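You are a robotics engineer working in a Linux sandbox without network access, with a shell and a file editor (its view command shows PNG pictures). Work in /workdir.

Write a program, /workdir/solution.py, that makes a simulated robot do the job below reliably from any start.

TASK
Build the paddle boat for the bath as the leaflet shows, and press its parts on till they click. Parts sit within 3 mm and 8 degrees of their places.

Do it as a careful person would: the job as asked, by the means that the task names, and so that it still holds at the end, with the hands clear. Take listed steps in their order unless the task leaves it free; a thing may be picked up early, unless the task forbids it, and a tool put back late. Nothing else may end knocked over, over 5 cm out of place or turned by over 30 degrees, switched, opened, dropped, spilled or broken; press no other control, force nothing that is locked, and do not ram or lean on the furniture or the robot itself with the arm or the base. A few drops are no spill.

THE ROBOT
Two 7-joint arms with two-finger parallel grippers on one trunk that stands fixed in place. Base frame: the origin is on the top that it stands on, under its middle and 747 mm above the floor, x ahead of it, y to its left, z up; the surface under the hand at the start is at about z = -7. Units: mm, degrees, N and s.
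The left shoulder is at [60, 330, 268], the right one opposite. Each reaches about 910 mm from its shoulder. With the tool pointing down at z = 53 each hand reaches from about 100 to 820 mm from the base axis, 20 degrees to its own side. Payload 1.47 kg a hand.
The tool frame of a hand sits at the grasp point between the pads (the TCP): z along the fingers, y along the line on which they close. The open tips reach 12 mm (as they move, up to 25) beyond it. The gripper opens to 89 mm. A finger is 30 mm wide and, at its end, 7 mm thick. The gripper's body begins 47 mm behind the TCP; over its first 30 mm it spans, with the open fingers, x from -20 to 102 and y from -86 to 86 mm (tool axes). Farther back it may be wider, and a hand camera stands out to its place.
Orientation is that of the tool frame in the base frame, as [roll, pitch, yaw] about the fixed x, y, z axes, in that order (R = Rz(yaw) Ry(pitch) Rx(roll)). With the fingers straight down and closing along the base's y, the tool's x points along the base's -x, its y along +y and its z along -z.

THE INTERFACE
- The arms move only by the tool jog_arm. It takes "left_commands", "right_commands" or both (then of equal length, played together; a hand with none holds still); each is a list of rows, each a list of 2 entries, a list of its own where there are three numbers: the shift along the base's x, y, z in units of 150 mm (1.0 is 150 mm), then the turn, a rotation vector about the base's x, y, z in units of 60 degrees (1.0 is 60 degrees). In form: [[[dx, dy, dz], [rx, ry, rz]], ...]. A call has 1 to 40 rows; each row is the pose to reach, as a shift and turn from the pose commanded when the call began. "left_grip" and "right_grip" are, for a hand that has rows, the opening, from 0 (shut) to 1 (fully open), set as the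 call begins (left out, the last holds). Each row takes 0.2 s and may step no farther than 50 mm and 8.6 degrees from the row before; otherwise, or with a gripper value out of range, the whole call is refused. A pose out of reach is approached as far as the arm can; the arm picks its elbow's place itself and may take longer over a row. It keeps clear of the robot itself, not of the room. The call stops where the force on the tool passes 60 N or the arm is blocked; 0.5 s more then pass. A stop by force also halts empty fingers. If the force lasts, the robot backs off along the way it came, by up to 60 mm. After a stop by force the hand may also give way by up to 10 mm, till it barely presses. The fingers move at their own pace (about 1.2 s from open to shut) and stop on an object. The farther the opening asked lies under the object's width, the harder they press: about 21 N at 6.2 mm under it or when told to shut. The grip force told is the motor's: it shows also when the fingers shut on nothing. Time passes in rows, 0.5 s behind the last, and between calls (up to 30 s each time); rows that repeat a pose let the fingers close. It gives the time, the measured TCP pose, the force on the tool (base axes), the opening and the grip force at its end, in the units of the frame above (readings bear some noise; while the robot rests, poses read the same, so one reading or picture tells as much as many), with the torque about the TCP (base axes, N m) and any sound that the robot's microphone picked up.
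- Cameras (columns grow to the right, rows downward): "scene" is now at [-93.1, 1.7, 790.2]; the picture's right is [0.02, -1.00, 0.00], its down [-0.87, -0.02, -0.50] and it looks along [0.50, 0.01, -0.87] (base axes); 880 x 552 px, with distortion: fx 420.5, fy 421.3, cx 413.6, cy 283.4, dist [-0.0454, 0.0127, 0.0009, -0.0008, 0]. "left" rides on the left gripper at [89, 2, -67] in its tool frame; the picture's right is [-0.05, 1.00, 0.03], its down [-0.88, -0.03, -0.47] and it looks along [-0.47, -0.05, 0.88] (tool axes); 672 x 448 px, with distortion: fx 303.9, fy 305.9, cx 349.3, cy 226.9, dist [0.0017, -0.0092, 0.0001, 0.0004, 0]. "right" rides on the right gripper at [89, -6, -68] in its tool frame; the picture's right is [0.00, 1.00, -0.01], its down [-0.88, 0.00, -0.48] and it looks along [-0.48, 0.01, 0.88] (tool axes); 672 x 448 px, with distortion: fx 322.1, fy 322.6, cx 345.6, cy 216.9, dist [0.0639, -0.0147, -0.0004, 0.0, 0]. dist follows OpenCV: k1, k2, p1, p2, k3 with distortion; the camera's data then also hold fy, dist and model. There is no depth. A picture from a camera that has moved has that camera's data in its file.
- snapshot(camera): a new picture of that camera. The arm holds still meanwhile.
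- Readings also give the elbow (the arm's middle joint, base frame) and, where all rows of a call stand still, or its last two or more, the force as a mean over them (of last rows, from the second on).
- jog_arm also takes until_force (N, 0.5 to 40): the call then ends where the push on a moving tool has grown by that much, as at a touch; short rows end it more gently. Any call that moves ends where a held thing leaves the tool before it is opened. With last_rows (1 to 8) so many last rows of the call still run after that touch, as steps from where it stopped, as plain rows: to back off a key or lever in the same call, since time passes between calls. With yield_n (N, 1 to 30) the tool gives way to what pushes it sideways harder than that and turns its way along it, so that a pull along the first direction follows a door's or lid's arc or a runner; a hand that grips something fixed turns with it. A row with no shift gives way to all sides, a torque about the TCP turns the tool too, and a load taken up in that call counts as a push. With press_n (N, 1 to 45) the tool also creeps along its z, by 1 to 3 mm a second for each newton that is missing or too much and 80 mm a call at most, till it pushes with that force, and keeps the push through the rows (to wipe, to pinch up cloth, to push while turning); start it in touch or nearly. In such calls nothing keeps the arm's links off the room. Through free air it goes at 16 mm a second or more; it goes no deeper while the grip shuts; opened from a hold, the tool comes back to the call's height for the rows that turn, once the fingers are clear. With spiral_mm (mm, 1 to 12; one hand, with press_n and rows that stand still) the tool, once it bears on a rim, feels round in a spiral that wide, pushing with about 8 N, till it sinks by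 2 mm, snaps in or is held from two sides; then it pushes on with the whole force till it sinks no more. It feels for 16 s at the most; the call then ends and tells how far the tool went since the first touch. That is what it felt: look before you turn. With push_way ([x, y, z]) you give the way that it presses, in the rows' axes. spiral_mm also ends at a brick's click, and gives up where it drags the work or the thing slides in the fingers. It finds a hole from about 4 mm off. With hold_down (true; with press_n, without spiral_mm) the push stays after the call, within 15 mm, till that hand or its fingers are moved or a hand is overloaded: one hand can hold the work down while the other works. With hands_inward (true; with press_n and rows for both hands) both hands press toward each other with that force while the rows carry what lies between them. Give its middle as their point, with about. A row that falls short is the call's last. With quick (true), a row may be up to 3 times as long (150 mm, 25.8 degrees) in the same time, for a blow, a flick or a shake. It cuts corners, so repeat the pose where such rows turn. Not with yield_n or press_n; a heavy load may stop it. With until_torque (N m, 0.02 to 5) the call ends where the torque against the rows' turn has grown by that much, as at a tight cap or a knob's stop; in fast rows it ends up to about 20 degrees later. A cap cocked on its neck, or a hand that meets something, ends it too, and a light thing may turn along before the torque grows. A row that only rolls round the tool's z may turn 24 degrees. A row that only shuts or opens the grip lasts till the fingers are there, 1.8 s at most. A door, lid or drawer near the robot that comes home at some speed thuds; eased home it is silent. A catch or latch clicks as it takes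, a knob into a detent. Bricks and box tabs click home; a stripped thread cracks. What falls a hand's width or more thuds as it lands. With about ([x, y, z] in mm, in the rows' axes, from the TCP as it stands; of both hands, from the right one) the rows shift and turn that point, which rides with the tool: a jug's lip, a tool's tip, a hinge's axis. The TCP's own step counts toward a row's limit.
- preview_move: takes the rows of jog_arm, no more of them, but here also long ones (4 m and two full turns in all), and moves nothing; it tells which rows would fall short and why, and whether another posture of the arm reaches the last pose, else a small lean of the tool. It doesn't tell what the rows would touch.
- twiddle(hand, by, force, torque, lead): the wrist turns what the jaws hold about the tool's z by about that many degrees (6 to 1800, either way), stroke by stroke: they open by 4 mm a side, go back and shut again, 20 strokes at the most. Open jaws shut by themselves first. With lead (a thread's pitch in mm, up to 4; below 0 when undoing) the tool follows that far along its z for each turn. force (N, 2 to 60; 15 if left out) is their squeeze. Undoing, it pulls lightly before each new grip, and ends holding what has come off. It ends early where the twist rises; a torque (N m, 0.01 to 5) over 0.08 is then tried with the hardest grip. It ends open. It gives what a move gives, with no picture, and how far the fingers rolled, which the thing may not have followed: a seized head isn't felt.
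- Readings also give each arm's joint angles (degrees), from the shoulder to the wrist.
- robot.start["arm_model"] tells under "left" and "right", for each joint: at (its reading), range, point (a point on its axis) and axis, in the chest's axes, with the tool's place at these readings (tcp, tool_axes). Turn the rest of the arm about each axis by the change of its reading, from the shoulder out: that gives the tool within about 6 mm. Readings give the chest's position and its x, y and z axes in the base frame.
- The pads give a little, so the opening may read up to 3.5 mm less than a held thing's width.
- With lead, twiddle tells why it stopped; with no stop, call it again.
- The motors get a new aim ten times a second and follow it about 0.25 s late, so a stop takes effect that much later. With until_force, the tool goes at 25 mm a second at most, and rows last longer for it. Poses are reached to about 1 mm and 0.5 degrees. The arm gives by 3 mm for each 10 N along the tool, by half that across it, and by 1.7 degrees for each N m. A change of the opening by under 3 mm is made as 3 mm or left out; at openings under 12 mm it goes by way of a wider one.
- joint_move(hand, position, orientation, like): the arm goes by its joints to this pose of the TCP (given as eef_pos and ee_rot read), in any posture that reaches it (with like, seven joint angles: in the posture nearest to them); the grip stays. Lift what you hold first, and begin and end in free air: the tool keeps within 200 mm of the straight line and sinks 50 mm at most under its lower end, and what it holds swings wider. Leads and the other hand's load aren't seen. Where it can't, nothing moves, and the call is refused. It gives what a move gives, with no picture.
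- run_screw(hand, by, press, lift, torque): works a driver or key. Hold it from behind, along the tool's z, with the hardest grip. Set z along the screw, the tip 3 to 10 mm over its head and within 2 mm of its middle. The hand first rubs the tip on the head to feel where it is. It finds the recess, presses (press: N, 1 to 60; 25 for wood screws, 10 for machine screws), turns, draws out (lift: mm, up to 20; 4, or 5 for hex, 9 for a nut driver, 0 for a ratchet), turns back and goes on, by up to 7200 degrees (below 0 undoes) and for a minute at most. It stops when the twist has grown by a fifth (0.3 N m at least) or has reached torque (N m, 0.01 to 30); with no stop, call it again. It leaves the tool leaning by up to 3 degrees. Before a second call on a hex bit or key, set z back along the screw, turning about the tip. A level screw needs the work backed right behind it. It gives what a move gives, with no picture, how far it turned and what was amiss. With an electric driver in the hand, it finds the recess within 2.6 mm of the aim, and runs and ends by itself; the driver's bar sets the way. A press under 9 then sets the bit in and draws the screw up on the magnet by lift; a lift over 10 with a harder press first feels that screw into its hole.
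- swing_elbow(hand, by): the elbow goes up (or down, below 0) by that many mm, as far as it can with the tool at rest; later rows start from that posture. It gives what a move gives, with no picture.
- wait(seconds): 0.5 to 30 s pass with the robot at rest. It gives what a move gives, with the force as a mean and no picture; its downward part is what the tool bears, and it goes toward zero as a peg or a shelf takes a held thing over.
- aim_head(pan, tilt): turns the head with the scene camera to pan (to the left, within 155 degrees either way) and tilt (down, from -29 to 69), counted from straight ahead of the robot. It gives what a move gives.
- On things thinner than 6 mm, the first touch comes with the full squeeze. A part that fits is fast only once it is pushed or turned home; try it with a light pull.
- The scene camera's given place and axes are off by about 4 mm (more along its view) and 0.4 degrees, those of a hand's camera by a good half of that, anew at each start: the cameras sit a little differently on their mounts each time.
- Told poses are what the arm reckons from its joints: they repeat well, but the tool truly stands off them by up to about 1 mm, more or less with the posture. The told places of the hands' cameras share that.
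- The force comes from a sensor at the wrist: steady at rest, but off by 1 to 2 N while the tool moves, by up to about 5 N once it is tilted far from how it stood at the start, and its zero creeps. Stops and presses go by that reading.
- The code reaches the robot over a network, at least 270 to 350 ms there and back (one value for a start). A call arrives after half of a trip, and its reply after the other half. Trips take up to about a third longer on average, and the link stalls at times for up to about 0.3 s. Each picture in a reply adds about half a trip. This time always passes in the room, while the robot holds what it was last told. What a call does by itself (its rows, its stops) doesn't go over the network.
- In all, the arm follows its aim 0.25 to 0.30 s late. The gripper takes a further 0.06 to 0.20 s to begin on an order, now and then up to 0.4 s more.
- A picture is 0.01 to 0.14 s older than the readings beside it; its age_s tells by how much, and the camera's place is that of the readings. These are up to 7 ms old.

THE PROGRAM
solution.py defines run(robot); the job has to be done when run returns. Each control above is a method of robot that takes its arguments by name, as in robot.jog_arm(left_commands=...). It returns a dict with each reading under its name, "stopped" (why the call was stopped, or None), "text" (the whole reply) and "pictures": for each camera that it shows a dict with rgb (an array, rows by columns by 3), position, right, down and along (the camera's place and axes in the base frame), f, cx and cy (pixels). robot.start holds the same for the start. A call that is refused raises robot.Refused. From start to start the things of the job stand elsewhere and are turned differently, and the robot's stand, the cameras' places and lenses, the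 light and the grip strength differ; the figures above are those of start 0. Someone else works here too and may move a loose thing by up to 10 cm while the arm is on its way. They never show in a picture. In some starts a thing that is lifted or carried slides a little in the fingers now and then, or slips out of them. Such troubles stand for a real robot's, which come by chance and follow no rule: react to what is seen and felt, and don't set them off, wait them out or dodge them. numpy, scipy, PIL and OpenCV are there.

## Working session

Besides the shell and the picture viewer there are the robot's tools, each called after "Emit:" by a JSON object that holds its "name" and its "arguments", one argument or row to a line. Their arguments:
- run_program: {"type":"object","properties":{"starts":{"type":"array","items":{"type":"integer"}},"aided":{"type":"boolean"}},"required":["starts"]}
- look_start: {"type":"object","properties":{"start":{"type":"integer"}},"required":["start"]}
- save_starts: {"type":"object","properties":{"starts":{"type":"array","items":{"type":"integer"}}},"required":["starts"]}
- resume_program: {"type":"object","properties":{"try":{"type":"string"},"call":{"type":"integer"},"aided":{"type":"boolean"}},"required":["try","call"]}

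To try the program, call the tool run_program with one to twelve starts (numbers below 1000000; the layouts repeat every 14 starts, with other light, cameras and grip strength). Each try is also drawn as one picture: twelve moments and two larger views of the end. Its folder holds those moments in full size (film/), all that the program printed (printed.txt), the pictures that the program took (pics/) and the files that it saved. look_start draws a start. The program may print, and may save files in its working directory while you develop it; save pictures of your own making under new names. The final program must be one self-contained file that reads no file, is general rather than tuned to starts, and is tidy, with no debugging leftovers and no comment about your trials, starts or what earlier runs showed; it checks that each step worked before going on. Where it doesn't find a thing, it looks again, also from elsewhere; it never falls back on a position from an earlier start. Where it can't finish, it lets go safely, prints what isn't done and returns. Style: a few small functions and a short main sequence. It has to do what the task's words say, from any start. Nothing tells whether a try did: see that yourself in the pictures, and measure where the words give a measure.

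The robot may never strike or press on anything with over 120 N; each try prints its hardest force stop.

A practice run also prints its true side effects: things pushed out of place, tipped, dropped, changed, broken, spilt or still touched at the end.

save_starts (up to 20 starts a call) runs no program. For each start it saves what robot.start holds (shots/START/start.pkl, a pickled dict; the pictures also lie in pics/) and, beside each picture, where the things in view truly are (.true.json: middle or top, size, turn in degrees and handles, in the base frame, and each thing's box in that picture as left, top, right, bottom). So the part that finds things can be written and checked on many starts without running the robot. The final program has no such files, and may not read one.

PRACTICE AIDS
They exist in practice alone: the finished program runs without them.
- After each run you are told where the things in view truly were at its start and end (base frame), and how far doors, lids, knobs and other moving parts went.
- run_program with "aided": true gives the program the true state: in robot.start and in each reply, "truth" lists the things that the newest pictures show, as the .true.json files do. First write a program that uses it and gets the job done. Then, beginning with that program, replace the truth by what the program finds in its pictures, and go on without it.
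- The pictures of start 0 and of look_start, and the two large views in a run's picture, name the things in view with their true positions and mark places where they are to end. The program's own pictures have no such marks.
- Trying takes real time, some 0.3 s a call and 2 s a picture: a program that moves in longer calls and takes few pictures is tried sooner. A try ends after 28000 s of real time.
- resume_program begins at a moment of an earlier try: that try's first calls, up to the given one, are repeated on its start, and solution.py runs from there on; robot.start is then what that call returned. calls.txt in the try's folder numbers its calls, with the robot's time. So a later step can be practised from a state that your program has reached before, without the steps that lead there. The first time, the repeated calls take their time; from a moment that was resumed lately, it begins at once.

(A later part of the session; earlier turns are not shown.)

```bash
cd /workdir && cat src/l_*.py; cat dev/trace.py dev/digest.py
```

```text
# ---------------------------------------------------------------- keeping track

def locate_boat(bench):
    """Measures the boat's pose anew, after a wider look if it has gone."""
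    for distance in (330, 400, 470):
        if fit_boat(bench, look_round(bench, bench.hull.middle, 230, 2)):
            return
        with suppress(Failed):
            at = find_boat(bench, look_round(bench, bench.hull.middle, distance, 2), 0)
            at[2, 3] = bench.ground(at[:3, 3])
            bench.move_boat(at)
    raise Failed("the boat is not to be found")


def locate(bench, part):
    """Looks at a loose part and its neighbours from two sides, and searches for any that have gone."""
    for attempt in range(4):
        if part.at is None:
            find_parts(bench, sweep(bench, 240 + 40 * attempt), 0.47 - 0.03 * attempt)
            continue
        place, known = np.r_[part.middle[:2], bench.board[2, 3] + 15], len(bench.placed())
        views = look_round(bench, place, 200, 2)
        for other in bench.loose():
            if norm((other.middle - place)[:2]) < 110:
                settle(bench, views, other)
        seen = part.at is not None
        if len(bench.placed()) < known:
            find_parts(bench, views + look_round(bench, place, 330, 2), 0.47)
        if seen:
            return
    raise Failed(f"the {part.name} is not to be found")


def follow_held(bench, hand, view):
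    """Notes where a view shows the held part, which may have slid along the fingers."""
    part, at, along = hand.held, view.tool @ inverse(hand.grasp), view.tool[:3, 2]
    view.cover(view.fingers)
    fits = [fit([view], part.shape, pose(slide * along) @ at, (1, 0.3, 1, 0, 0, 2 * (part.kind.turn == 360), 0),
                frame=pose(at[:3, 3] - view.tool[:3, 3]) @ view.tool, spans=(9, 6, 4, 2, 2), focus=np.zeros(3))
            for slide in (-3, 0, 3, 6, 9)]
    now, share = max(fits, key=lambda pair: pair[1] - 0.02 * apart(at, pair[0])[0])
    if share < 0.42 - bench.restless / 120:
        raise Failed(f"the {part.name} has turned in the fingers")
    sight = apply(now, part.shape.middle) - view.eye
    misjudged_depth = sight / (sight @ along) * np.clip(between(at, now)[0] @ along / 2, -0.8, 0.8)
    hand.grasp = inverse(pose(-misjudged_depth) @ now) @ view.tool


def take_aim(bench, hand):
    """Notes where a new picture shows the held part and the boat; tells whether it shows the boat."""
    part, view = hand.held, hand.picture()
    follow_held(bench, hand, view)
    view.cover([*view.robot, apply(view.tool @ inverse(hand.grasp), part.shape.corners)])
    return fit_boat(bench, [view], focus=part.step.place)


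def check_seated(bench, part, views):
    """Looks whether a part sits in its place, and from other sides too if some views leave a doubt."""
    match = refine(views, part.shape, part.at, bench.things([part]), (1, 1, 1, 0, 0, 0, 0))
    if match.share < 0.4 or apart(match.at, part.at)[0] > 3:
        if len(views) > 1:
            raise Failed(f"the {part.name} isn't in its place")
        check_seated(bench, part, look_round(bench, part.middle, 200, 3))


# ---------------------------------------------------------------- handling

def lower(hand, tool):
    """A guarded move down to a tool pose."""
    hand.glide(tool, step=5, until_force=6)
    if apart(hand.tool, tool)[0] > 3.5:
        raise Failed("something is in the way")


def come_down(hand, tool):
    lower(hand, hand.arm.drawn_back(tool))
    lower(hand, tool)


def check_grip(hand, width):
    if abs(hand.width - width) > 4:
        raise Failed("the fingers don't hold the part")


def lift(hand):
    hand.glide(hand.arm.drawn_back(hand.tool))
    hand.jog(UP * HOVER)


def let_go(hand, opening):
    """Opens the fingers, notes where the part was left, and draws the hand up."""
    if hand.held:
        hand.held.at, hand.held = hand.tool @ inverse(hand.grasp), None
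    hand.jog(opening=opening)
    lift(hand)
    hand.jog(opening=FULL_OPENING)


def grip_part(bench, part, plan):
    """Goes over a part, makes sure that it is still there, and shuts the fingers on it."""
    hand, grip = plan.hand, inverse(part.at) @ plan.pick.tool
    park(bench, hand.other)
    travel(bench, hand, plan.pick.above)
    match = refine([hand.picture()], part.shape, part.at, bench.things([part]), (1, 1, 0, 0, 0, 0, 0))
    if match.share < 0.3:
        raise Failed(f"the {part.name} has moved")
    try:
        hand.jog(opening=plan.pick.opening)
        come_down(hand, match.at @ grip)
        slip, twist = between(np.eye(4), inverse(match.at @ grip) @ hand.tool)
        hand.jog(opening=0)
        check_grip(hand, plan.width)
    except Failed:
        let_go(hand, plan.pick.opening)
        raise
    hand.held, hand.grasp, part.at = part, grip @ pose(slip * [1, 0, 1], twist * [0, 1, 0]), None


def put_back(bench, plan):
    """Returns a held part to where it was taken, unless it has slipped out."""
    hand = plan.hand
    hand.jog(UP * np.clip(plan.place.tool[2, 3] + HOVER - hand.tool[2, 3], 0, HOVER))
    if hand.width > 5:
        with suppress(Failed):
            park(bench, hand.other)
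            travel(bench, hand, plan.pick.above)
            come_down(hand, plan.pick.tool)
        hand.jog(UP * (plan.pick.tool[2, 3] - hand.tool[2, 3]), step=5, until_force=4)
    let_go(hand, plan.pick.opening)


@contextmanager
def holding(bench, part, plan):
    """Takes a part over its goal; puts it back if something fails while it is held."""
    if plan.cost == np.inf:
        raise Failed(f"no way to take the {part.name}")
    grip_part(bench, part, plan)
    try:
        lift(plan.hand)
        check_grip(plan.hand, plan.width)
        travel(bench, plan.hand, plan.place.above)
        check_grip(plan.hand, plan.width)
        yield plan.hand
    finally:
        if plan.hand.held:
            put_back(bench, plan)


def carry(bench, part, plan):
    """Takes a part to another place on the board."""
    with holding(bench, part, plan) as hand:
        follow_held(bench, hand, hand.picture())
        come_down(hand, pose(UP * -0.5) @ plan.goal @ hand.grasp)
        let_go(hand, plan.place.opening)


def press(hand, most):
    """Pushes down harder and harder, against the arm's drift, till a click or a force; gives the way back."""
    start, rest, total = hand.tool, hand.force, np.zeros((2, 3))
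    while not hand.clicked and (push := hand.force - rest)[2] < most and (depth := -total[0, 2]) < 50:
        stride = min(2 + 0.6 * depth, 7, (most + 3 - push[2]) * (depth + 1) / max(push[2], 1))
        shift, turn = between(hand.tool, start)
        move = (total + [shift + 0.15 * push, turn]) * (depth + stride) / max(depth, 2) - total
        move[0, 2] = -stride
        total += move
        if hand.jog(*move):
            return 0 * total
    return between(pose(start[:3, 3] + total[0], total[1]) @ pose(-start[:3, 3]) @ start, hand.tool)


def slide_on(bench, hand, goal):
    """Aims the held part at a pose in its seat, and feels for the place at which it slides on."""
    def over(height):
        return pose(UP * height) @ bench.seat(hand.held) @ goal @ hand.grasp

    def down():
        return hand.clicked or hand.tool[2, 3] < over(min(0.55 * step.travel, 4.5))[2, 3]

    def astray():
        return take_aim(bench, hand) and norm((over(0) - hand.tool)[:2, 3]) > 3.5

    step, hand.clicked = hand.held.step, False
    for nudge in np.r_[[(0, 0)], 1.3 * circle([0, 180, 90, 270]), 2 * circle([45, 225, 135, 315])]:
        lower(hand, over(step.travel + 10))
        take_aim(bench, hand)
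        aside = pose(hand.tool[:3, :2] @ nudge * [1, 1, 0])
        hand.glide(aside @ over(step.travel + 3), step=5)
        hand.glide(aside @ over(0), step=1.5, until_force=4)
        if not (down() or step.drop):
            hand.jog(press_n=8, spiral_mm=3, push_way=[0, 0, -1])
        if down() and (hand.clicked or step.drop or not astray()):
            return
        hand.jog(UP * (over(step.travel + 6)[2, 3] - hand.tool[2, 3]))
    raise Failed(f"the {step.name} doesn't slide on")


def plan_touch(bench, hand, other_posture, point):
    """The cost, the tool pose and the posture above it for holding shut fingertips just over a point of the boat."""
    ways = grid([-2.5, 0, 2.5], [-2.5, 0, 2.5], [fingertip(0) + 4], range(0, 360, 30))
    tools = np.array([bench.hull.at @ pose(point + way[:3]) @ yawed(way[3]) @ DOWN for way in ways])
    stops = visits(Space(bench, hand, other_posture), tools, 0, (0, 0))
    costs = stops.cost + 3 * norm(ways[:, :2], axis=1) + 0.1 * norm((stops.above - hand.posture) * JOINT_SWEEP, axis=1)
    return costs.min(), hand, tools[costs.argmin()], stops.above[costs.argmin()]


@contextmanager
def pressing(bench, hands, point, force):
    """Pushes the shut fingers of one of some hands down on a point of the boat, till a click or a force."""
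    cost, hand, tool, above = least(
        plan_touch(bench, hand, PARKED if hand.other in hands else hand.other.posture, point) for hand in hands)
    if cost == np.inf:
        raise Failed("no way to press on the boat")
    if hand.other in hands:
        park(bench, hand.other)
    hand.jog(opening=0)
    travel(bench, hand, above)
    hand.clicked, way_back = False, ()
    try:
        lower(hand, tool)
        hand.jog(UP * -8, step=1.5, until_force=3)
        way_back = press(hand, force)
        yield hand
    finally:
        hand.jog(*way_back)
        hand.jog(UP * HOVER)
        hand.jog(opening=FULL_OPENING)


def press_home(bench, part):
    """Presses on the top of a part that stands on its seat till it clicks."""
    top = part.shape.dust[norm(part.shape.dust[:, :2], axis=1) < 2, 2].max()
    point = np.multiply(part.step.place, bench.scale) + UP * top
    for force in (50, 55):
        with pressing(bench, fitters(bench, part, bench.hull.at), point, force) as hand:
            pass
        if hand.clicked:
            return
    raise Failed(f"the {part.name} doesn't click")


def fit_on(bench, part, plan):
    """Takes a part to its seat and presses it home if it has a catch; for a clip, with the bow held down."""
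    goal = inverse(bench.seat(part)) @ plan.goal
    with holding(bench, part, plan) as hand:
        if not take_aim(bench, hand):
            raise Failed("the boat has moved")
        with pressing(bench, [hand.other], FOREDECK * bench.scale, 15) if part.name == "clip" else nullcontext():
            slide_on(bench, hand, goal)
            if not part.step.drop:
                hand.jog(*press(hand, 9))
            let_go(hand, plan.place.opening)
            views = [hand.picture()]
            fit_boat(bench, views, focus=part.step.place)
            part.at = bench.seat(part) @ pose(UP * -part.step.drop) @ goal
            if part.step.drop:
                check_seated(bench, part, views)
            elif not hand.clicked:
                press_home(bench, part)
    part.mounted = True


# ---------------------------------------------------------------- the job

def place_hull(bench):
    """Clears a site that suits both hands and puts the hull there."""
    for part in bench.parts:
        if part.at is None:
            with suppress(Failed):
                locate(bench, part)
    site = choose_site(bench)
    for part in bench.loose():
        if part.at is None or crowding(bench, part, site) > 0:
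            locate(bench, part)
            carry(bench, part, plan_staging(bench, part, site))
    carry(bench, bench.hull, best_plan(bench, bench.hull, [site]))
    measure_hull(bench, look_round(bench, bench.hull.middle, 215, 3))


def feel_level(bench):
    """Corrects the height of the hull and the board by a touch on the deck."""
    with pressing(bench, bench.hands, FOREDECK * bench.scale, 3) as hand:
        rise = hand.tool[2, 3] - fingertip(0) + PAD_GIVE - apply(bench.hull.at, FOREDECK * bench.scale)[2]
    if abs(rise) > 4:
        raise Failed("the deck isn't where it was seen")
    bench.board, bench.hull.at = pose(UP * rise) @ bench.board, pose(UP * rise) @ bench.hull.at


def mount(bench, part):
    """Stands a part up within reach, if need be, and fits it."""
    for moves in range(5):
        locate(bench, part)
        aslant = moves > 1
        plan = plan_fitting(bench, part, 25 if aslant else 6) if aslant or lean(part.at) < 50 else NO_PLAN
        if plan.cost > 30:
            staging = plan_staging(bench, part, bench.hull.at, 85 + 150 * moves)
            if plan.cost >= staging.cost + 25 + 50 * moves:
                carry(bench, part, staging)
                continue
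        return fit_on(bench, part, plan)
    raise Failed(f"the {part.name} can't be brought within reach")


def persist(bench, step, *arguments):
    """Tries a step several times, each time after a new look at the boat and in a somewhat other way."""
    for bench.restless in range(0, 30, 5):
        try:
            if bench.restless and step is not survey:
                locate_boat(bench)
            return step(bench, *arguments)
        except (Failed, ArithmeticError, ValueError) as failure:
            reason = str(failure)
    raise Failed(reason)


def run(robot):
    bench = Bench(robot)
    try:
        for step in (survey, place_hull, feel_level):
            persist(bench, step)
        for part in bench.parts[1:]:
            persist(bench, mount, part)
    except Failed as failure:
        print(f"Stopped: {failure}. Not fitted:", ", ".join(p.name for p in bench.parts[1:] if not p.mounted))
    for hand in bench.hands:
        with suppress(Failed):
            park(bench, hand)


import sys, traceback
np.set_printoptions(suppress=True, precision=1, linewidth=200)
TRACE = open('trace.txt', 'w'); REC = []
NAMES={'boat hull':'hull','ballast block':'ballast','paddle wheel':'wheel','life ring':'ring','boat cabin':'cabin','axle clip':'clip','deck vent':'vent','wheelhouse':'wheelhouse','smokestack':'stack','wheelhouse roof':'roof','smokestack crown':'crown','duck captain':'duck','boat mast':'mast','boat flag':'flag'}
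def note(*a):
    print(len(REC[0].log), *a, file=TRACE, flush=True)
def after(name, tell):
    f = globals()[name]
    def g(*a, **k):
        r = f(*a, **k); tell(r, *a, **k); return r
    globals()[name] = g
def before(name, tell):
    f = globals()[name]
    def g(*a, **k):
        tell(*a, **k); return f(*a, **k)
    globals()[name] = g
def off(name, shape, at):
    T = next((r.get('truth', []) for n, a, r in REC[0].log[::-1] if n == 'snapshot'), [])
    c = apply(at, shape.middle * [name != 'duck', 1, 1]); ts = [t for t in T if NAMES.get(t['name']) == name and 'centre' in t]
    if not ts: return ''
    t = min(ts, key=lambda t: norm(c - t['centre'])); return f"err {c - t['centre']} lean {lean(at):.0f}/{t.get('tilt')}"
def told_refine(r, views, shape, at, *a, **k):
    who = sys._getframe(2).f_code.co_name
    if who in ('grip_part', 'fit_boat', 'settle', 'check_seated'):
        name = next((p.name for p in BENCH[0].parts if p.shape is shape), 'hull'); shape = BENCH[0].hull.shape if name == 'hull' else shape
        d, t = between(at, r.at @ np.diag([1 / norm(r.at[:3, 0])] * 3 + [1]))
        if who != 'settle' or r.share < 0.55 or norm(d) > 1.5: note('  ', who, name, f'{r.share:.2f}', d, t, off(name, shape, r.at))
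after('refine', told_refine)
def told_fit(r, views, shape, at, *a, **k):
    who = sys._getframe(3).f_code.co_name
    if 0:
        name = next((p.name for p in BENCH[0].parts if p.shape is shape), '?'); m = pose(shape.middle); d, t = between(at @ m, r[0] @ m); T = views[0].tool[:3, :3]
        note('  ', who, name, f'{r[1]:.2f}', d @ T, t @ T, off(name, shape, at))
after('fit', told_fit)
_fh = follow_held
def follow_held(b, h, v):
    global fit
    at, S, f = v.tool @ inverse(h.grasp), [], fit
    def fit(*a, **k):
        r = f(*a, **k); S.append(round(r[1] * 100)); return r
    try: _fh(b, h, v)
    finally:
        fit = f; now = v.tool @ inverse(h.grasp); d, t = between(at, now)
        note('  ', 'follow_held', h.held.name, f'{max(S) / 100:.2f}', d @ v.tool[:3, :3], t @ v.tool[:3, :3], off(h.held.name, h.held.shape, now))
def told_take(b, p, plan):
    note('TAKE', p.name, plan.hand.name, f'cost {plan.cost:.0f} ({plan.pick.cost:.0f},{plan.place.cost:.0f}) lean {lean(-plan.pick.tool):.0f}/{lean(-plan.place.tool):.0f} w {plan.width:.1f}', p.middle, f'L{lean(p.at):.0f} ->', plan.goal[:3, 3], f'L{lean(plan.goal):.0f}', 't', plan.hand.readings['t'])
before('grip_part', told_take)
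before('check_grip', lambda h, w: abs(h.width - w) > 1.5 and note('   width', h.width))
def told_aim(r, b, h):
    f = sys._getframe(2)
    if f.f_code.co_name == 'slide_on': note('   aim', f.f_locals['over'](0)[:3, 3], r)
    if f.f_code.co_name == 'astray': note('   astray', (f.f_locals['over'](0) - h.tool)[:3, 3], r)
after('take_aim', told_aim)
_fb = fit_boat
def fit_boat(b, *a, **k):
    global fit
    at, S, f = b.hull.at, [], fit
    def fit(*a, **k):
        r = f(*a, **k); S.append(round(r[1] * 100)); return r
    r = _fb(b, *a, **k); fit = f
    note('   fit_boat', f'{max(S) / 100:.2f}', S, *between(at, b.hull.at), off('hull', b.hull.shape, b.hull.at)); return r
_jog = Hand.jog
def jog(s, shift=(0, 0, 0), turn=(0, 0, 0), **k):
    r = _jog(s, shift, turn, **k); who = [f.name for f in traceback.extract_stack()[-4:]]
    heard = REC[0].log[-1][2].get('heard')
    if 'press_n' in k: note('SPIRAL', s.tool[:3, 3], s.force, REC[0].log[-1][2]['t'] - REC[0].log[-2][2]['t'], heard or '', repr(REC[0].log[-1][2]['text'].split('t: ')[0][:400]))
    elif r or heard or 'press' in who or ('slide_on' in who and 'until_force' in k): note('     jog', s.name[0], np.array(shift), np.array(turn), '->', s.tool[:3, 3], 'F', s.force, s.width, heard or '', (r or '')[:40])
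    return r
Hand.jog = jog
BENCH = []; FAILS = []; LIMIT = [99]
_init = Bench.__init__
def init(s, robot):
    _init(s, robot); BENCH[:] = [s]
Bench.__init__ = init
def fail_init(s, text):
    note('FAILED', text, [f.name for f in traceback.extract_stack()[-5:-1] if f.name != 'g']); Exception.__init__(s, text)
    if 'no place' not in text: FAILS.append(text); print(len(REC[0].log), text[:80])
Failed.__init__ = fail_init
STATES = {}
def checkpoint(b, tag):
    note('CHECKPOINT', tag)
    STATES[len(REC[0].log)] = copy.deepcopy((b.scale, b.board, b.leaflet, [(p.at, p.mounted) for p in b.parts], [(h.told_mount, h.mount, h.tint) for h in b.hands]))
    pickle.dump(STATES, open('states.pkl', 'wb')); REC[0].save()
    if len(FAILS) >= LIMIT[0]: raise Enough()
class Enough(BaseException): pass
before('mount', lambda b, p: checkpoint(b, p.name))
before('press_home', lambda b, p: note('   HOME'))
after('feel_level', lambda r, b: note('   level', off('hull', b.hull.shape, b.hull.at)))
before('place_hull', lambda b: checkpoint(b, 'hull'))

def restore(robot, run, call):
    start, log = pickle.load(open(f'/workdir/runs/{run}/log.pkl', 'rb')); first = dict(start)
    for c, p in start['pictures'].items(): p['rgb'] = np.zeros((448, 672, 3), np.uint8)
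    robot.start = first; b = Bench(robot)
    for n, a, r in log[:call]:
        if n != 'snapshot' and not isinstance(r, str): b.hands[0].readings.update(r)
    robot.log[:] = log[:call]; pickle.dump((run, call), open('resumed.pkl', 'wb'))
    s, b.board, b.leaflet, parts, hands = pickle.load(open(f'/workdir/runs/{run}/states.pkl', 'rb'))[call]
    b.move_boat(parts[0][0] @ np.diag([s] * 3 + [1]))
    for p, (a, m) in zip(b.parts, parts): p.at, p.mounted = a, m
    for h, v in zip(b.hands, hands): h.told_mount, h.mount, h.tint = v
    return b
def traced(body, limit=99):
    def go(robot):
        robot = Recorder(robot); REC[:] = [robot]; LIMIT[0] = limit; t0 = time.time()
        try:
            body(robot)
        except Enough:
            print('enough')
        finally:
            robot.save(); print('wall', round(time.time() - t0), 'cpu', round(time.process_time()), 'MB', __import__('resource').getrusage(0).ru_maxrss // 1024)
    return go
import sys,re,numpy as np
V=lambda s:np.array(s.split(),float)
for run in sys.argv[1:]:
    print('==',run); line=''; aim=None
    for l in open(f'/workdir/runs/{run}/trace.txt'):
        w=l.split(); br=re.findall(r'\[([-\d. e+]*)\]',l)
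        if w[1]=='TAKE':
            if line: print(line)
            line=f"{w[0]} {w[2]} {w[3][0]}{w[5]} {w[8]}"; aim=None
        elif w[1]=='FAILED': line+=' !!'+l[l.index('FAILED')+7:].split('[')[0][:45]
        elif w[1]=='width': line+=' w'+w[2]
        elif w[1]=='aim': aim=V(br[0]); line+=' |'
        elif w[1]=='check_seated': line+=' seen'+w[3]
        elif w[1]=='SPIRAL': line+=f' @{(V(br[0])-aim).round(1)}'+'*'*('snap' in l.split("'")[0])
        elif w[1]=='HOME': line+=' HOME'; aim=None; z0=None
        elif w[1]=='level': line+=' level'+str(V(br[0]))
        elif w[1]=='jog' and 'HOME' in line:
            p,F=V(br[2]),V(br[3]); z0=p if z0 is None else z0
            if 'snap' in l: line+=f' snap{F[2]:.0f}N {(p-z0).round(1)}'
        elif w[1]=='astray': line+=f' a{np.hypot(*V(br[0])[:2]):.1f}'+'?'*(w[-1]=='False')
        elif w[1]=='follow_held' and (float(w[3])<.52 or np.abs(V(br[0])).max()>2.2): line+=f' held{w[3]}{V(br[0])}'
        elif w[1]=='SLID': line+=' '+' '.join(w[1:])
        elif w[1]=='jog' and aim is not None:
            sh,p,F=V(br[0]),V(br[2]),V(br[3]); d=p-aim
            if sh[2]<-7.2: line+=f' ({d[0]:.1f},{d[1]:.1f})z{d[2]:.1f}'+('*' if 'snap' in l else '')
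            elif 'snap' in l: line+=f' snap{F[2]:.0f}N z{d[2]:.1f}'
        elif w[1]=='jog' and ('stopped' in l and V(br[0])[2]<-8 or 'thud' in l): line+=' STOP'+(' thud' if 'thud' in l else '')
    print(line)
```

```bash
cd /workdir && awk '$1>=195 && $1<=335' runs/022_start25/trace.txt | cut -c1-230; ls runs/022_start25
```

```text
195    fit_boat 0.63 [63, 62] [-0.2  0.3  0. ] [-0.   0.  -0.1] err [-0.4 -0.4  0.5] lean 0/0
195    check_seated wheel 0.70 [-0.  -0.9  1.2] [0. 0. 0.] err [-0.8 -0.7  2.2] lean 10/10
195 CHECKPOINT clip
201 TAKE clip left cost 113 (20,5) lean 40/40 w 16.4 [166.1 342.9  14.6] L0 -> [449.6 179.9   7. ] L0 t 448.7
203    grip_part clip 0.86 [0.5 0.4 0. ] [0. 0. 0.] err [0.5 0.2 0.6] lean 0/0
211 FAILED the left arm is held up ['__enter__', 'holding', 'travel', 'swing']
220    fit_boat 0.69 [68, 69] [0.4 0.2 0. ] [ 0.  -0.   0.1] err [ 0.  -0.2  0.5] lean 0/0
220 CHECKPOINT clip
225    settle clip 0.00 [ 0.1  0.5 -0.3] [ 5.  -0.   7.1] err [ 7.1 55.  77.7] lean 3/180
225    settle clip 0.00 [ 1.2  0.2 -0.2] [-0.1 -3.3  0.5] err [ 5.7 56.  80.4] lean 21/180
225    settle clip 0.00 [ 2.1  2.1 -1.3] [  2.2 -11.8   2.6] err [ 6.2 55.4 78.9] lean 26/180
225    settle clip 0.00 [ 1.   2.2 -1.4] [ 4.  -6.4  0.6] err [ 7.8 55.  79.3] lean 17/180
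225    settle clip 0.00 [ 0.5  2.2 -1.2] [  6.7 -11.5  11.2] err [ 8.1 56.4 79.8] lean 7/180
225    settle clip 0.00 [ 0.1  0.8 -2.3] [10.5 -3.7 16.2] err [ 7.6 56.5 78.7] lean 6/180
225    settle clip 0.00 [-0.1 -1.8 -0.6] [-0.4 -0.5  2.5] err [ 6.  55.5 80. ] lean 19/180
225    settle clip 0.00 [-0.7 -0.2 -0. ] [0.  0.  9.5] err [ 6.5 55.2 77.7] lean 0/180
233    settle vent 0.78 [-0.8 -0.7 -2.3] [ 0.5  3.3 -1.9] err [-0.6 -0.6  0.8] lean 85/83
233 TAKE clip right cost 20 (0,5) lean 0/0 w 27.6 [428.2 190.2  14.6] L0 -> [219.8  72.1  48. ] L0 t 519.7
238    grip_part clip 0.83 [-0.1  1.   0. ] [0. 0. 0.] err [-0.9  0.2  0.6] lean 0/180
246    follow_held clip 0.76 [-0.5  0.   1.3] [ 0. -0.  0.] err [-0.1 -0.2 -0.5] lean 0/179
246    fit_boat 0.61 [61, 61] [-0.8  0.2  0. ] [ 0.  -0.  -0.2] err [-0.8  0.   0.5] lean 0/0
250      jog l [-0. -0. -8.] [0 0 0] -> [348.5 232.1  67.2] F [-0.1 -0.1  0.5] 0.0  stopped in row 6 (left hand): the force 
251      jog l [ 0.  0. -2.] [0. 0. 0.] -> [348.7 232.   67.2] F [-1.5  0.2  5.5] 0.0  
252      jog l [-1.1  0.4 -3.2] [ 0.1  0.2 -0. ] -> [348.8 232.   67.1] F [-1.5 -0.5 11. ] 0.0  
253      jog l [-1.9  0.4 -4.4] [ 0.3  0.5 -0. ] -> [349.  231.8  67.2] F [-3.7  0.3 22.9] 0.0  
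254      jog r [ -1.2   1.  -58.9] [-0.1 -0.2 -0.2] -> [209.1  78.1  97.4] F [-0.2  0.   0.2] 27.3  
255    follow_held clip 0.76 [-0.  -0.   0.1] [-0. -0. -0.] err [ 0.1 -0.5 -0.1] lean 0/179
255    fit_boat 0.59 [59, 59] [0.  0.2 0. ] [-0.  -0.  -0.2] err [-1.7  0.2  0.5] lean 0/0
255    aim [208.5  78.9  81.4] True
257      jog r [-0.2  0.  -8.1] [0.2 0.2 0.2] -> [208.5  79.3  86.5] F [-0.1 -0.4  0.7] 27.3  stopped in row 6 (right hand): the force
258 SPIRAL [208.   82.8  85.8] [-2.4 -1.2  8.4] 17.5  ''
260      jog r [ 0.3 -2.   8.6] [-0.2  0.   0.3] -> [208.6  79.9  97.9] F [0.1 0.1 0.1] 27.3  
261    follow_held clip 0.77 [-0.7  0.  -0.1] [ 0.  0. -0.] err [ 0.2 -0.7 -0.9] lean 0/179
261    fit_boat 0.51 [32, 51] [ 5.1 -0.6  0. ] [ 0.  -0.  -4.6] err [-1.7 -0.4  0.5] lean 0/0
261    aim [207.1  86.7  81.2] True
263      jog r [ 0.   0.1 -8.6] [ 0.1  0.2 -0.1] -> [205.9  87.4  85.8] F [-0.4  0.   0.8] 27.3  stopped in row 6 (right hand): the force
264 SPIRAL [206.8  91.3  85.2] [-2.   0.6  7.1] 17.600000000000023  ''
266      jog r [-0.2 -2.6  8.1] [-0.3  0.3  0.3] -> [207.   87.4  97.6] F [-0.3  0.1  0.3] 27.6  
267    follow_held clip 0.80 [-0.2  0.  -0.2] [0. 0. 0.] err [ 0.5 -1.  -0.6] lean 0/179
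267    fit_boat 0.37 [36, 37] [0. 0. 0.] [0. 0. 0.] err [-7.7 -2.4  0.5] lean 0/0
267    aim [206.9  86.9  81. ] False
269      jog r [-0.1  0.9 -9. ] [ 0.1 -0.  -0.2] -> [208.   86.7  85.3] F [-0.1 -0.1  0.7] 27.6  stopped in row 7 (right hand): the force
270 SPIRAL [207.9  90.8  85.2] [-2.2  0.2  7.4] 17.699999999999932  ''
272      jog r [-1.5 -1.6  8.9] [-0.1  0.1 -0. ] -> [206.8  87.3  97.4] F [-0.2 -0.6  0. ] 27.6  
273    follow_held clip 0.79 [ 0.1  0.  -0.1] [-0. -0.  0.] err [ 1.1 -1.1 -1.1] lean 0/179
273    fit_boat 0.37 [31, 37] [0. 0. 0.] [0. 0. 0.] err [-10.7  -1.4   0.5] lean 0/0
273    aim [206.9  86.8  80.9] False
275      jog r [-0.3 -0.5 -9.4] [-0.1  0.1 -0. ] -> [207.8  88.5  85.4] F [-0.2 -0.4  0.7] 27.6  stopped in row 6 (right hand): the force
276 SPIRAL [207.5  92.3  85.3] [-1.9 -1.1  7.9] 17.5  ''
278      jog r [-1.3 -3.3  9.1] [ 0.1 -0.  -0.1] -> [207.2  87.7  97.8] F [-0.1 -0.2  0. ] 27.6  
279    follow_held clip 0.80 [-0.1 -0.   0. ] [-0.  0.  0.] err [ 0.5 -0.6 -0.8] lean 0/180
279    fit_boat 0.20 [13, 20] [0. 0. 0.] [0. 0. 0.] err [-9.7 -0.4  0.5] lean 0/0
279    aim [206.9  86.9  80.9] False
281      jog r [ 0.6  0.8 -8.5] [-0.3  0.3  0.4] -> [206.6  86.9  85.5] F [-0.1 -0.2  0.7] 27.6  stopped in row 6 (right hand): the force
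282 SPIRAL [206.2  89.5  85.2] [-2.3 -1.2  8.6] 17.59999999999991  ''
284      jog r [-0.3 -0.6  7.8] [ 0.2 -0.1  0.1] -> [207.   87.5  96.9] F [ 0.2 -0.2 -0.1] 27.6  
285    follow_held clip 0.84 [-0.1  0.   0. ] [-0.  0. -0.] err [ 1.3 -0.9 -1.6] lean 0/180
285    fit_boat 0.17 [16, 17] [0. 0. 0.] [0. 0. 0.] err [-8.7  0.6  0.5] lean 0/0
285    aim [206.8  86.9  80.9] False
287      jog r [ 0.2  0.2 -8.6] [-0.2  0.3 -0.3] -> [206.2  89.1  85.3] F [-0.2 -0.3  0.9] 27.6  stopped in row 6 (right hand): the force
288 SPIRAL [206.1  93.2  85. ] [-1.2 -1.2  6.1] 17.5  ''
290      jog r [ 0.6 -4.7  7.7] [ 0.1 -0.2  0.1] -> [207.6  87.3  97.6] F [-0.1 -0.2  0.4] 27.6  
291    follow_held clip 0.82 [ 0.1  0.  -0. ] [-0. -0. -0.] err [ 1.  -0.9 -0.8] lean 0/180
291    fit_boat 0.15 [14, 15] [0. 0. 0.] [0. 0. 0.] err [-12.7   1.6   0.5] lean 0/0
291    aim [206.9  86.8  80.9] False
293      jog r [ 0.6  0.1 -8.4] [ 0.1 -0.2  0.1] -> [207.4  85.1  85.2] F [0.1 0.  0.5] 27.6  stopped in row 6 (right hand): the force
294 SPIRAL [206.8  89.2  85.1] [-2.5 -1.4  8.7] 17.600000000000023  ''
296      jog r [-0.5 -1.5  8. ] [-0.1  0.1 -0. ] -> [207.2  86.7  97.4] F [-0.1 -0.1  0.2] 27.6  
297    follow_held clip 0.83 [-0.1  0.   0. ] [ 0. -0.  0.] err [ 0.6 -0.9 -1.4] lean 0/180
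297    fit_boat 0.14 [14, 13] [0. 0. 0.] [0. 0. 0.] err [-13.7   3.6   0.5] lean 0/0
297    aim [206.8  86.9  80.9] False
299      jog r [-0.3  0.  -8.4] [-0.1  0.1 -0. ] -> [208.6  87.2  85.1] F [-0.1 -0.5  1.3] 27.6  stopped in row 6 (right hand): the force
300 SPIRAL [208.7  91.7  85.1] [-1.4 -1.   7.5] 17.5  ''
302      jog r [-2.  -3.6  8.6] [ 0.4 -0.3  0.2] -> [206.6  86.5  96.7] F [-0.1 -0.4  0. ] 27.6  
303    follow_held clip 0.83 [ 0. -0. -0.] [ 0. -0.  0.] err [ 1.1 -1.5 -1.1] lean 0/180
303    fit_boat 0.15 [15, 14] [0. 0. 0.] [0. 0. 0.] err [-16.7   4.6   0.5] lean 0/0
303    aim [206.9  86.9  80.9] False
305      jog r [-0.2 -0.7 -9.9] [-0.3 -0.  -0.1] -> [204.4  86.2  85.2] F [-0.1 -0.2  0.1] 27.6  stopped in row 6 (right hand): the force
306 SPIRAL [204.5  91.   85. ] [-2.1 -0.3  8.2] 17.600000000000023  ''
307 FAILED the clip doesn't slide on ['mount', 'fit_on', 'slide_on']
314      jog r [ -0.1   0.2 -74.8] [-0.1  0.2 -0.1] -> [435.3 197.9  75.7] F [-0.3 -0.2  0.8] 27.6  stopped in row 10 (right hand): the forc
314 FAILED something is in the way ['holding', 'put_back', 'come_down', 'lower']
315      jog r [ -0.   -0.  -36.1] [0 0 0] -> [435.  198.   75.5] F [-0.3 -0.1  0.3] 27.6  stopped in row 3 (right hand): the force
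323    fit_boat 0.13 [7, 13] [0. 0. 0.] [0. 0. 0.] err [-20.7   4.6   0.5] lean 0/0
331    fit_boat 0.59 [59, 58] [ 0.9  0.2 -0. ] [0. 0. 0.] err [-0.6  1.   0.5] lean 0/0
331 CHECKPOINT clip
335    settle clip 0.01 [ 0.5 -0.7 -0.3] [0.6 0.4 0.6] err [-8.5 21.9 36. ] lean 1/90
335    settle clip 0.01 [ 1.4 -1.8  1. ] [ 0.7 -0.5  1.7] err [-6.3 22.4 40. ] lean 15/90
335    settle clip 0.00 [-0.6  2.  -0.5] [0.6 1.6 1.2] err [-10.1  26.6  38.4] lean 15/90
335    settle clip 0.00 [ 0.9  2.9 -1.2] [1.  1.8 3.7] err [-9.9 25.7 37.8] lean 14/90
335    settle clip 0.01 [ 3.1 -0.7 -0.2] [ 0.6 -0.  -2.5] err [-7.3 20.4 38.7] lean 17/90
335    settle clip 0.03 [ 2.6 -0.1 -1.4] [ 2.5  1.2 -3.9] err [-5.7 20.2 37.4] lean 19/90
335    settle clip 0.02 [-0.4 -1.1 -1.3] [ 2.4  3.2 -1.1] err [-6.9 20.8 37.5] lean 19/90
335    settle vent 0.72 [ 0.2  0.8 -1.5] [ 0.6  1.1 -0.3] err [-0.4 -0.3 -0.3] lean 85/83
335    settle vent 0.71 [ 0.3  1.4 -1.1] [ 1.2 -0.9  0.8] err [-0.4  0.6  0.3] lean 85/83
335 TAKE clip left cost 73 (4,5) lean 10/10 w 16.4 [435.5 166.3  14.6] L0 -> [296.  289.2   7. ] L0 t 852.5
calls.txt
film
film.png
log.pkl
pics
printed.txt
solution.py
states.pkl
trace.txt
```

```bash
cd /workdir && cat dev/replay.py | head -80; ls runs/022_start25/pics | sed -n 1,200p | tr '\n' ' ' | cut -c1-2500; grep -n "" runs/022_start25/calls.txt | sed -n 205,242p | cut -c1-160
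```

```text
def load_log(run):
    d=f'/workdir/runs/{run}'; start,log=pickle.load(open(d+'/log.pkl','rb'))
    for c,p in start['pictures'].items(): p['rgb']=cv2.imread(f'{d}/pics/000_{c}.png')[...,::-1]
    files=sorted([f for f in glob.glob(d+'/pics/*.png') if not os.path.basename(f).startswith('000')],key=lambda f:int(os.path.basename(f).split('_')[0]))
    snaps=[l for l in log if l[0]=='snapshot']
    assert len(files)==len(snaps),(len(files),len(snaps))
    for f,l in zip(files,snaps): l[2]['file']=f
    return start,log
def with_rgb(reply):
    return {**reply,'pictures':{c:{**p,'rgb':cv2.imread(reply['file'])[...,::-1]} for c,p in reply['pictures'].items()}}
def load_views(run,which=None):
    """bench with calibrated hands and the views of a run"""
    start,log=load_log(run); R=types.SimpleNamespace(start=start); b=Bench(R); V=[]; n=0
    for k,(name,a,reply) in enumerate(log):
        if isinstance(reply,str): continue
        if name=='snapshot':
            if which is None or n in which:
                R.snapshot=lambda camera:with_rgb(reply); v=b.hands[HANDS.index(a['camera'])].picture(); v.truth=reply.get('truth',[]); v.call=k+1; v.n=n; V.append(v)
            n+=1
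        else: b.hands[0].readings.update(reply)
    return b,V
def all_truth(V):
    out=[]
    for v in V[::-1]:
        for t in v.truth:
            if 'centre' in t and not any(o['name']==t['name'] and norm(np.subtract(o['centre'],t['centre']))<20 for o in out): out.append(t)
    return out
class End(BaseException): pass
class Replay:
    class Refused(Exception): pass
    def __init__(s,run,stop=None): s.start,s.log=load_log(run); s.k=0; s.stop=stop or len(s.log)
    def __getattr__(s,name):
        def call(**k):
            if s.k>=s.stop: raise End()
            n,a,reply=s.log[s.k]; s.k+=1
            if n!=name or set(a)!=set(k): print('DIVERGED at',s.k,n,a,name,k); raise End()
            if isinstance(reply,str): raise s.Refused(reply)
            return with_rgb(reply) if n=='snapshot' else reply
        return call
def restore(b,run,call=None):
    S=pickle.load(open(f'/workdir/runs/{run}/states.pkl','rb')); k=max([c for c in S if call is None or c<=call] or [min(S)])
    s,b.board,b.leaflet,parts,hands=S[k]; b.move_boat(parts[0][0]@np.diag([s/b.scale]*3+[1]))
    for p,(a,m) in zip(b.parts,parts): p.at,p.mounted=a,m
    for h,v in zip(b.hands,hands): h.told_mount,h.mount,h.tint=v
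def view_at(run,call,cache={}):
    if run not in cache: cache[run]=load_log(run)
    start,log=cache[run]; R=types.SimpleNamespace(start=start); b=Bench(R); restore(b,run,call)
    for n,a,r in log[:call]:
        if n!='snapshot' and not isinstance(r,str): b.hands[0].readings.update(r)
    n,a,r=log[call-1]; R.snapshot=lambda camera:with_rgb(r); v=b.hands[HANDS.index(a['camera'])].picture(); v.truth=r.get('truth',[]); return b,v
def snaps_before(run,call,n):
    return [k+1 for k,l in enumerate(pickle.load(open(f'/workdir/runs/{run}/log.pkl','rb'))[1][:call]) if l[0]=='snapshot'][-n:]
000_left.json 000_left.png 000_right.json 000_right.png 000_scene.json 000_scene.png 010_left.json 010_left.png 013_left.json 013_left.png 015_left.json 015_left.png 018_left.json 018_left.png 020_left.json 020_left.png 024_right.json 024_right.png 027_right.json 027_right.png 029_right.json 029_right.png 032_right.json 032_right.png 034_right.json 034_right.png 038_left.json 038_left.png 041_left.json 041_left.png 045_left.json 045_left.png 047_left.json 047_left.png 050_left.json 050_left.png 052_left.json 052_left.png 055_left.json 055_left.png 057_left.json 057_left.png 063_right.json 063_right.png 065_right.json 065_right.png 068_right.json 068_right.png 070_right.json 070_right.png 073_right.json 073_right.png 075_right.json 075_right.png 080_left.json 080_left.png 083_left.json 083_left.png 086_left.json 086_left.png 088_left.json 088_left.png 091_left.json 091_left.png 100_left.json 100_left.png 110_left.json 110_left.png 120_left.json 120_left.png 129_left.json 129_left.png 132_left.json 132_left.png 134_left.json 134_left.png 148_left.json 148_left.png 150_left.json 150_left.png 152_left.json 152_left.png 162_left.json 162_left.png 164_left.json 164_left.png 172_left.json 172_left.png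 176_left.json 176_left.png 178_left.json 178_left.png 180_left.json 180_left.png 190_left.json 190_left.png 192_left.json 192_left.png 195_left.json 195_left.png 203_left.json 203_left.png 206_left.json 206_left.png 209_left.json 209_left.png 211_left.json 211_left.png 221_left.json 221_left.png 223_left.json 223_left.png 230_left.json 230_left.png 234_left.json 234_left.png 237_left.json 237_left.png 239_left.json 239_left.png 255_left.json 255_left.png 258_left.json 258_left.png 261_left.json 261_left.png 263_left.json 263_left.png 265_left.json 265_left.png 267_left.json 267_left.png 269_left.json 269_left.png 272_left.json 272_left.png 277_right.json 277_right.png 286_right.json 286_right.png 295_right.json 295_right.png 302_right.json 302_right.png 308_right.json 308_right.png 315_right.json 315_right.png 322_right.json 322_right.png 328_right.json 328_right.png 335_right.json 335_right.png 341_right.json 341_right.png 348_right.json 348_right.png 367_right.json 367_right.png 369_right.json 369_right.png 371_right.json 371_right.png 373_right.json 373_right.png 375_right.json 375_right.png 377_right.json 377_right.png 379_right.json 379_right.png 382_right.json 382_right.png 387_left.json 387_left.png 396_left.json 396_left.png 405_left.json 405_left.png 407_le
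205:205 460.4 s jog_arm
206:206 463.2 s jog_arm
207:207 464.9 s jog_arm
208:208 466.2 s jog_arm
209:209 467.9 s jog_arm
210:210 470.8 s joint_move
211:211 472.7 s joint_move
212:212 473.9 s jog_arm
213:213 475.6 s jog_arm
214:214 476.7 s jog_arm
215:215 479.1 s jog_arm
216:216 481.1 s jog_arm
217:217 485.4 s joint_move
218:218 485.9 s snapshot
219:219 491.6 s joint_move
220:220 492.0 s snapshot
221:221 494.9 s joint_move
222:222 496.5 s joint_move
223:223 497.0 s snapshot
224:224 501.4 s joint_move
225:225 501.8 s snapshot
226:226 506.0 s joint_move
227:227 506.4 s snapshot
228:228 510.8 s joint_move
229:229 511.2 s snapshot
230:230 514.6 s joint_move
231:231 515.0 s snapshot
232:232 519.7 s joint_move
233:233 520.0 s snapshot
234:234 525.4 s joint_move
235:235 527.7 s joint_move
236:236 530.7 s joint_move
237:237 532.7 s joint_move
238:238 533.1 s snapshot
239:239 535.4 s jog_arm
240:240 539.5 s jog_arm
241:241 540.6 s jog_arm
242:242 542.3 s jog_arm
```

```bash
cd /workdir && python3 dev/digest.py 022_start21 022_start29 022_start32 022_start27 022_start22 022_start31 2>&1 | cut -c1-330
```

```text
== 022_start21
69 wheel r8 0/0
92 vent l41 17/70 held0.43[-0.5  0.1 -0.4]
112 hull r12 10/10 held0.48[-0.3  0.3  1.5] !!something is in the way  STOP !!something is in the way 
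143 hull l17 21/20 held0.51[0.2 0.2 1.2] STOP level[ 0.3 -0.1  0.5]
181 ballast l14 0/1 | (0.4,0.0)z-0.1 seen0.80
206 cabin l8 0/1 | (0.8,-0.3)z2.6 a0.8 HOME snap30N [ 0.6  0.2 -1.4]
246 wheel r8 0/1 | (0.0,-0.3)z0.2 seen0.62
275 clip l48 40/40
298 clip r21 0/1 | (0.0,-0.1)z5.9 @[-0.2 -0.3  2.5] a0.4 HOME snap28N [-0.3 -0.7 -2.2]
354 clip r37 20/1 w0.0 !!the fingers don't hold the part 
377 clip r46 18/10 !!it found no way there; nothing moved  !!something is in the way 
403 clip r23 12/20 w0.0 !!the fingers don't hold the part 
424 clip r22 13/20 w0.0 !!the fingers don't hold the part 
== 022_start29
66 clip l16 0/0
91 clip l28 0/0
111 vent l41 36/50
128 hull r8 10/10 level[-0.2  0.6  0.2]
168 ballast l19 10/10 | (-0.3,0.2)z-0.1 seen0.71
192 cabin l5 0/0 | (0.3,-0.6)z1.0 a1.1 snap13N z-0.2
219 wheel r7 0/0 | (0.7,0.1)z0.5 seen0.75
248 clip l19 0/0 | (0.2,0.0)z4.1 @[ 1.  -0.7 -1.9]*
286 clip l39 20/20 held0.49[0.2 0.1 0. ] | (-0.3,0.3)z3.3 @[ 0.1 -0.2 -1.9]*
365 vent l11 0/0 | (0.0,0.1)z5.9 @[ 0.7 -0.4 -0.2]*
393 vent l35 0/70
414 vent l15 0/0 | (0.8,-0.2)z0.3 a0.9 snap9N z-1.0
441 stack l22 40/50
461 stack l6 0/0 | (0.5,-0.3)z6.1 @[0.9 2.2 0.4] a1.1 snap17N z-0.9
491 wheelhouse l7 17/0 | (0.2,0.2)z6.1 @[ 2.1 -2.5  1.3] a0.6 HOME snap38N [ 0.2 -0.2 -1.6]
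535 ring l24 0/0 | (-0.3,-0.3)z-0.1 seen0.74
559 crown l15 0/0 | (-0.3,-0.2)z1.1 a0.4 HOME snap38N [-0.2  0.  -1.8] snap47N [ 0.  0. -2.]
600 roof l14 0/0 | (0.6,-0.2)z4.9 @[ 1.  -2.1  1.2] a0.7 snap17N z-0.1
630 duck l54 29/70
651 duck l11 0/0 | (0.3,-0.2)z1.4 a0.3 HOME snap16N [-0.3 -0.1 -1.2]
690 mast l41 35/60 STOP
712 mast l5 0/0 | (0.0,-0.4)z2.0 a0.7 HOME snap14N [-0.2 -0.3 -1.5]
751 flag l242 2/2
771 flag l331 19/70 w0.0 !!the fingers don't hold the part 
791 flag l266 4/4
812 flag l418 3/3
832 flag l572 3/3
851 flag l717 3/3
870 flag l867 3/3 !!the flag can't be brought within reach 
895 flag r264 1/1
918 flag l418 3/3
942 flag l568 3/3
962 flag r724 14/14
986 flag l875 4/4 !!the flag can't be brought within reach 
1015 flag l267 2/2
1035 flag l415 2/2
1055 flag r569 3/3
1078 flag l718 3/3
1101 flag l867 3/3 !!the flag can't be brought within reach 
1127 flag r276 31/31
1150 flag l426 15/15 held0.77[-1.5  0.2  3.3]
1173 flag l567 2/2
1193 flag l727 12/12
1213 flag r866 2/2 !!the flag can't be brought within reach 
1244 flag l272 19/19
1269 flag r418 3/3
1293 flag l569 3/3
1316 flag l719 11/11
1336 flag l870 2/2 !!the flag can't be brought within reach  !!the flag can't be brought within reach 
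== 022_start32
71 vent r37 45/40
89 hull r5 0/0 held0.45[0.3 0.  0.2] level[-0.3  0.3  0.5]
125 ballast r11 0/0 | (-0.5,-0.3)z0.2 seen0.70
148 cabin r5 0/0 | (0.0,0.3)z1.9 a0.4 snap14N z0.5
176 wheel r8 10/0 w0.0 !!the fingers don't hold the part 
203 wheel l14 20/0 | (0.3,0.0)z-0.2 seen0.66
229 clip l42 10/10
251 clip r19 0/0 held0.48[-0.   0.   0.1] | (0.1,-0.6)z4.5 @[ 1.1 -2.2  0.5] held0.50[-0.1 -0.   0. ] a1.5 HOME snap36N [-0.3 -0.4 -3. ]
307 clip l15 0/0
329 clip r20 0/0 | (0.2,-0.2)z4.6 @[ 2.6 -1.9  0.8] a0.3 HOME snap44N [ 0.2 -1.  -2.9]
387 vent l13 0/0 | (0.1,-0.3)z6.0 @[-0.1 -2.1 -0.1]*
412 vent r33 45/40
437 vent r14 0/0 !!the vent has turned in the fingers  held0.34[0. 0. 0.]
464 vent r14 0/0 | (-0.3,0.5)z0.4*
488 stack r25 39/50
509 stack r6 0/0 | (0.3,-0.1)z7.3 @[0.8 0.3 1.5] a0.7 HOME snap40N [-0.2 -0.2 -1.6]
552 wheelhouse r28 20/20 !!no free way for the right arm  !!no free way for the right arm  !!no free way for the right arm  !!no free way for the right arm  !!no free way for the right arm  !!no free way for the right arm  !!no free way for the right arm  !!no free way for the right arm 
== 022_start27
70 wheel l20 10/10
92 clip r22 0/0
111 hull r13 10/10 held0.51[-0.2 -0.   0. ] level[-0.3 -0.3  0.4]
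151 ballast l19 10/10 | (0.4,0.2)z18.2 | (1.6,-0.2)z0.4 seen0.69
182 cabin l11 0/0 | (0.2,-0.6)z1.1 a0.5 HOME snap29N [ 0.  -0.4 -1.3]
221 wheel l8 0/0 | (-0.2,0.1)z0.1 seen0.72
245 clip r18 0/0 | (-0.3,0.0)z0.5 a0.4? HOME snap28N [-0.4 -0.3 -2.2]
300 clip l90 40/40
323 clip r21 0/0 | (0.5,0.3)z3.1 !!the clip has turned in the fingers  held0.37[0. 0. 0.]
373 clip r25 10/10 | (0.3,0.4)z2.6 held0.47[ 0. -0.  0.] a1.1 HOME snap38N [-0.2 -0.8 -2.4]
427 vent r42 25/60 !!it found no way there; nothing moved 
462 vent l13 0/0 | (0.0,-0.1)z5.7 @[ 0.4 -0.2 -1.3]*
489 vent l96 4/4
511 vent l30 47/40 STOP
534 vent l14 0/0 | (-0.2,-0.3)z6.5 @[-0.4 -0.5  0.3] a0.8 HOME snap16N [ 0.   0.4 -1.5]
575 stack l34 20/70
596 stack l6 0/0 | (0.7,-0.3)z0.7 a0.9 HOME snap40N [-0.2 -0.4 -1.5]
638 wheelhouse l8 10/0 | (0.1,0.0)z5.4 @[ 1.1 -0.7 -0.2]*
665 ring l24 0/0 | (-0.2,0.2)z-0.2 seen0.73
690 crown l43 20/20 | (-0.1,-0.4)z5.5 @[ 0.8 -3.9  0.9] a1.1 HOME snap28N [ 0.2  0.1 -1.7]
731 roof l14 0/0 | (0.4,0.1)z3.5 @[ 0.2 -0.2 -0.8]*
757 duck l55 58/40
779 duck r11 0/0 | (0.1,0.7)z1.1 a0.5 HOME snap38N [ 0.4  0.  -1.6]
826 mast l152 1/1
851 mast l38 55/40
871 mast r6 0/0 | (-0.1,0.2)z6.0 @[ 0.7  0.8 -0.6]*
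900 flag l247 3/3
924 flag r335 19/70
950 flag l43 40/50 held0.44[0.2 0.  0.1] held0.47[-0.  -0.   0.1] | (0.1,-0.5)z1.9 held0.45[0.2 0.1 0.1] a0.6 HOME snap40N [ 0.1 -0.2 -1.8]
== 022_start22
68 ballast l38 0/0
90 cabin r40 0/0
113 roof l19 0/0
132 hull r6 0/0 level[ 0.6 -0.   0.5]
171 ballast l11 0/0 | (-0.3,0.6)z-0.4 seen0.81
198 cabin r5 0/0 | (0.5,0.5)z1.3 a0.7 HOME snap17N [ 0.2 -0.5 -1.4]
239 wheel r8 0/0 | (0.7,0.0)z0.0 seen0.74
263 clip r20 0/0 | (0.2,-0.2)z4.0 @[ 0.6  0.2 -0.7]*
304 clip r20 30/30 !!it found no way there; nothing moved 
332 clip r18 0/0 | (0.1,-0.4)z4.4 @[ 0.9  0.5 -0.7]*
369 vent r94 7/7
394 vent r27 45/40
417 vent r13 0/0 | (-0.4,0.1)z0.8 a0.5 snap8N z-0.9
444 vent r29 44/40
466 vent r13 0/0 | (-0.3,0.2)z5.9 @[-0.7  3.7  0. ] a1.2 snap17N z-1.1
495 stack r27 30/60
516 stack r6 0/0 | (0.1,0.0)z6.9 @[ 0.  -0.3 -0.3]*
541 wheelhouse r5 0/0 | (0.6,-0.3)z1.7 a0.4 HOME snap48N [ 0.2  0.1 -1.4]
583 ring l23 0/0 | (-0.3,-0.4)z0.3 seen0.84
611 crown l13 0/0 | (0.0,-0.3)z1.6 a0.2 snap14N z0.0
639 roof l12 0/0 | (-0.1,0.4)z3.7 @[0.9 3.2 0.6] held0.46[-0.1 -0.1  0.1] a1.4 HOME snap30N [-0.1  0.1 -1.6]
680 duck r84 1/1
704 duck r49 59/40
727 duck r11 0/0 | (-0.3,-0.1)z1.4 a0.3 snap12N z0.0
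756 mast r33 33/60
778 mast r5 0/0 | (0.0,0.3)z6.8 @[0.6 0.1 0.1]*
803 flag r238 27/70
824 flag r51 52/40
848 flag r9 0/0 | (0.1,0.2)z1.7 a0.3 snap6N z0.5
== 022_start31
100 wheel l12 10/10
125 vent r100 26/60
152 duck l138 1/1
174 flag l286 4/4
191 hull l13 20/20 held0.48[-0.   0.2  0.2] level[-0.4  0.3  1.2]
226 ballast l44 20/20 | (0.5,-0.1)z-0.4 seen0.69
250 cabin l5 0/0 | (-0.3,0.3)z1.4 a0.5 HOME snap30N [ 0.2  0.1 -1.3]
289 wheel l9 10/0 | (0.1,0.3)z-0.1 seen0.61
313 clip l30 10/10 | (0.0,-0.1)z3.9 @[ 1.6 -0.1 -0.5]*
351 clip l28 0/0 | (0.1,0.3)z3.8 @[ 0.2  0.2 -0.5]*
392 vent r40 24/60
412 vent r13 0/0 | (-0.2,0.7)z1.1 a0.2 snap7N z-0.5
443 vent l20 0/0 | (0.7,-0.4)z6.0 @[ 1.8 -0.5  0. ]*
469 stack l31 50/40
492 stack l6 0/0 | (-0.1,0.2)z1.5 a0.6 HOME snap40N [ 0.1 -0.3 -1.3]
532 wheelhouse l6 0/0 | (0.4,-0.2)z1.9 a0.5 HOME snap27N [ 0.3  0.  -1.5]
572 ring l26 0/0 | (-0.2,-0.2)z-0.5 seen0.82
597 crown l15 0/0 | (0.2,0.1)z1.9 a0.2 snap10N z0.7
625 roof l14 0/0 | (0.2,0.4)z1.7 a0.5 HOME snap26N [ 0.  -0.3 -1.5] snap38N [ 0.2 -0.1 -1.7]
668 duck l76 70/30
690 duck l12 0/0 | (0.3,0.0)z6.3 @[ 0.4 -2.2  1.6] a0.7 HOME snap38N [-0.3  0.2 -1.4]
731 mast r95 2/2
755 mast l43 34/60
781 mast l5 0/0 | (0.4,-0.5)z1.6 a0.5 HOME snap15N [ 0.4 -0.1 -1.5]
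821 flag l189 18/70
842 flag l57 56/30 w0.0 !!the fingers don't hold the part 
866 flag l188 14/70 held0.40[1.  0.  0.3]
887 flag l92 52/40 held0.51[-0.9 -0.1  0.8]
908 flag l480 21/70
930 flag l59 32/60 | (0.3,0.3)z9.9 @[3.  0.3 1.2] a0.7 HOME snap36N [-0.4 -0.3 -1.8]
```

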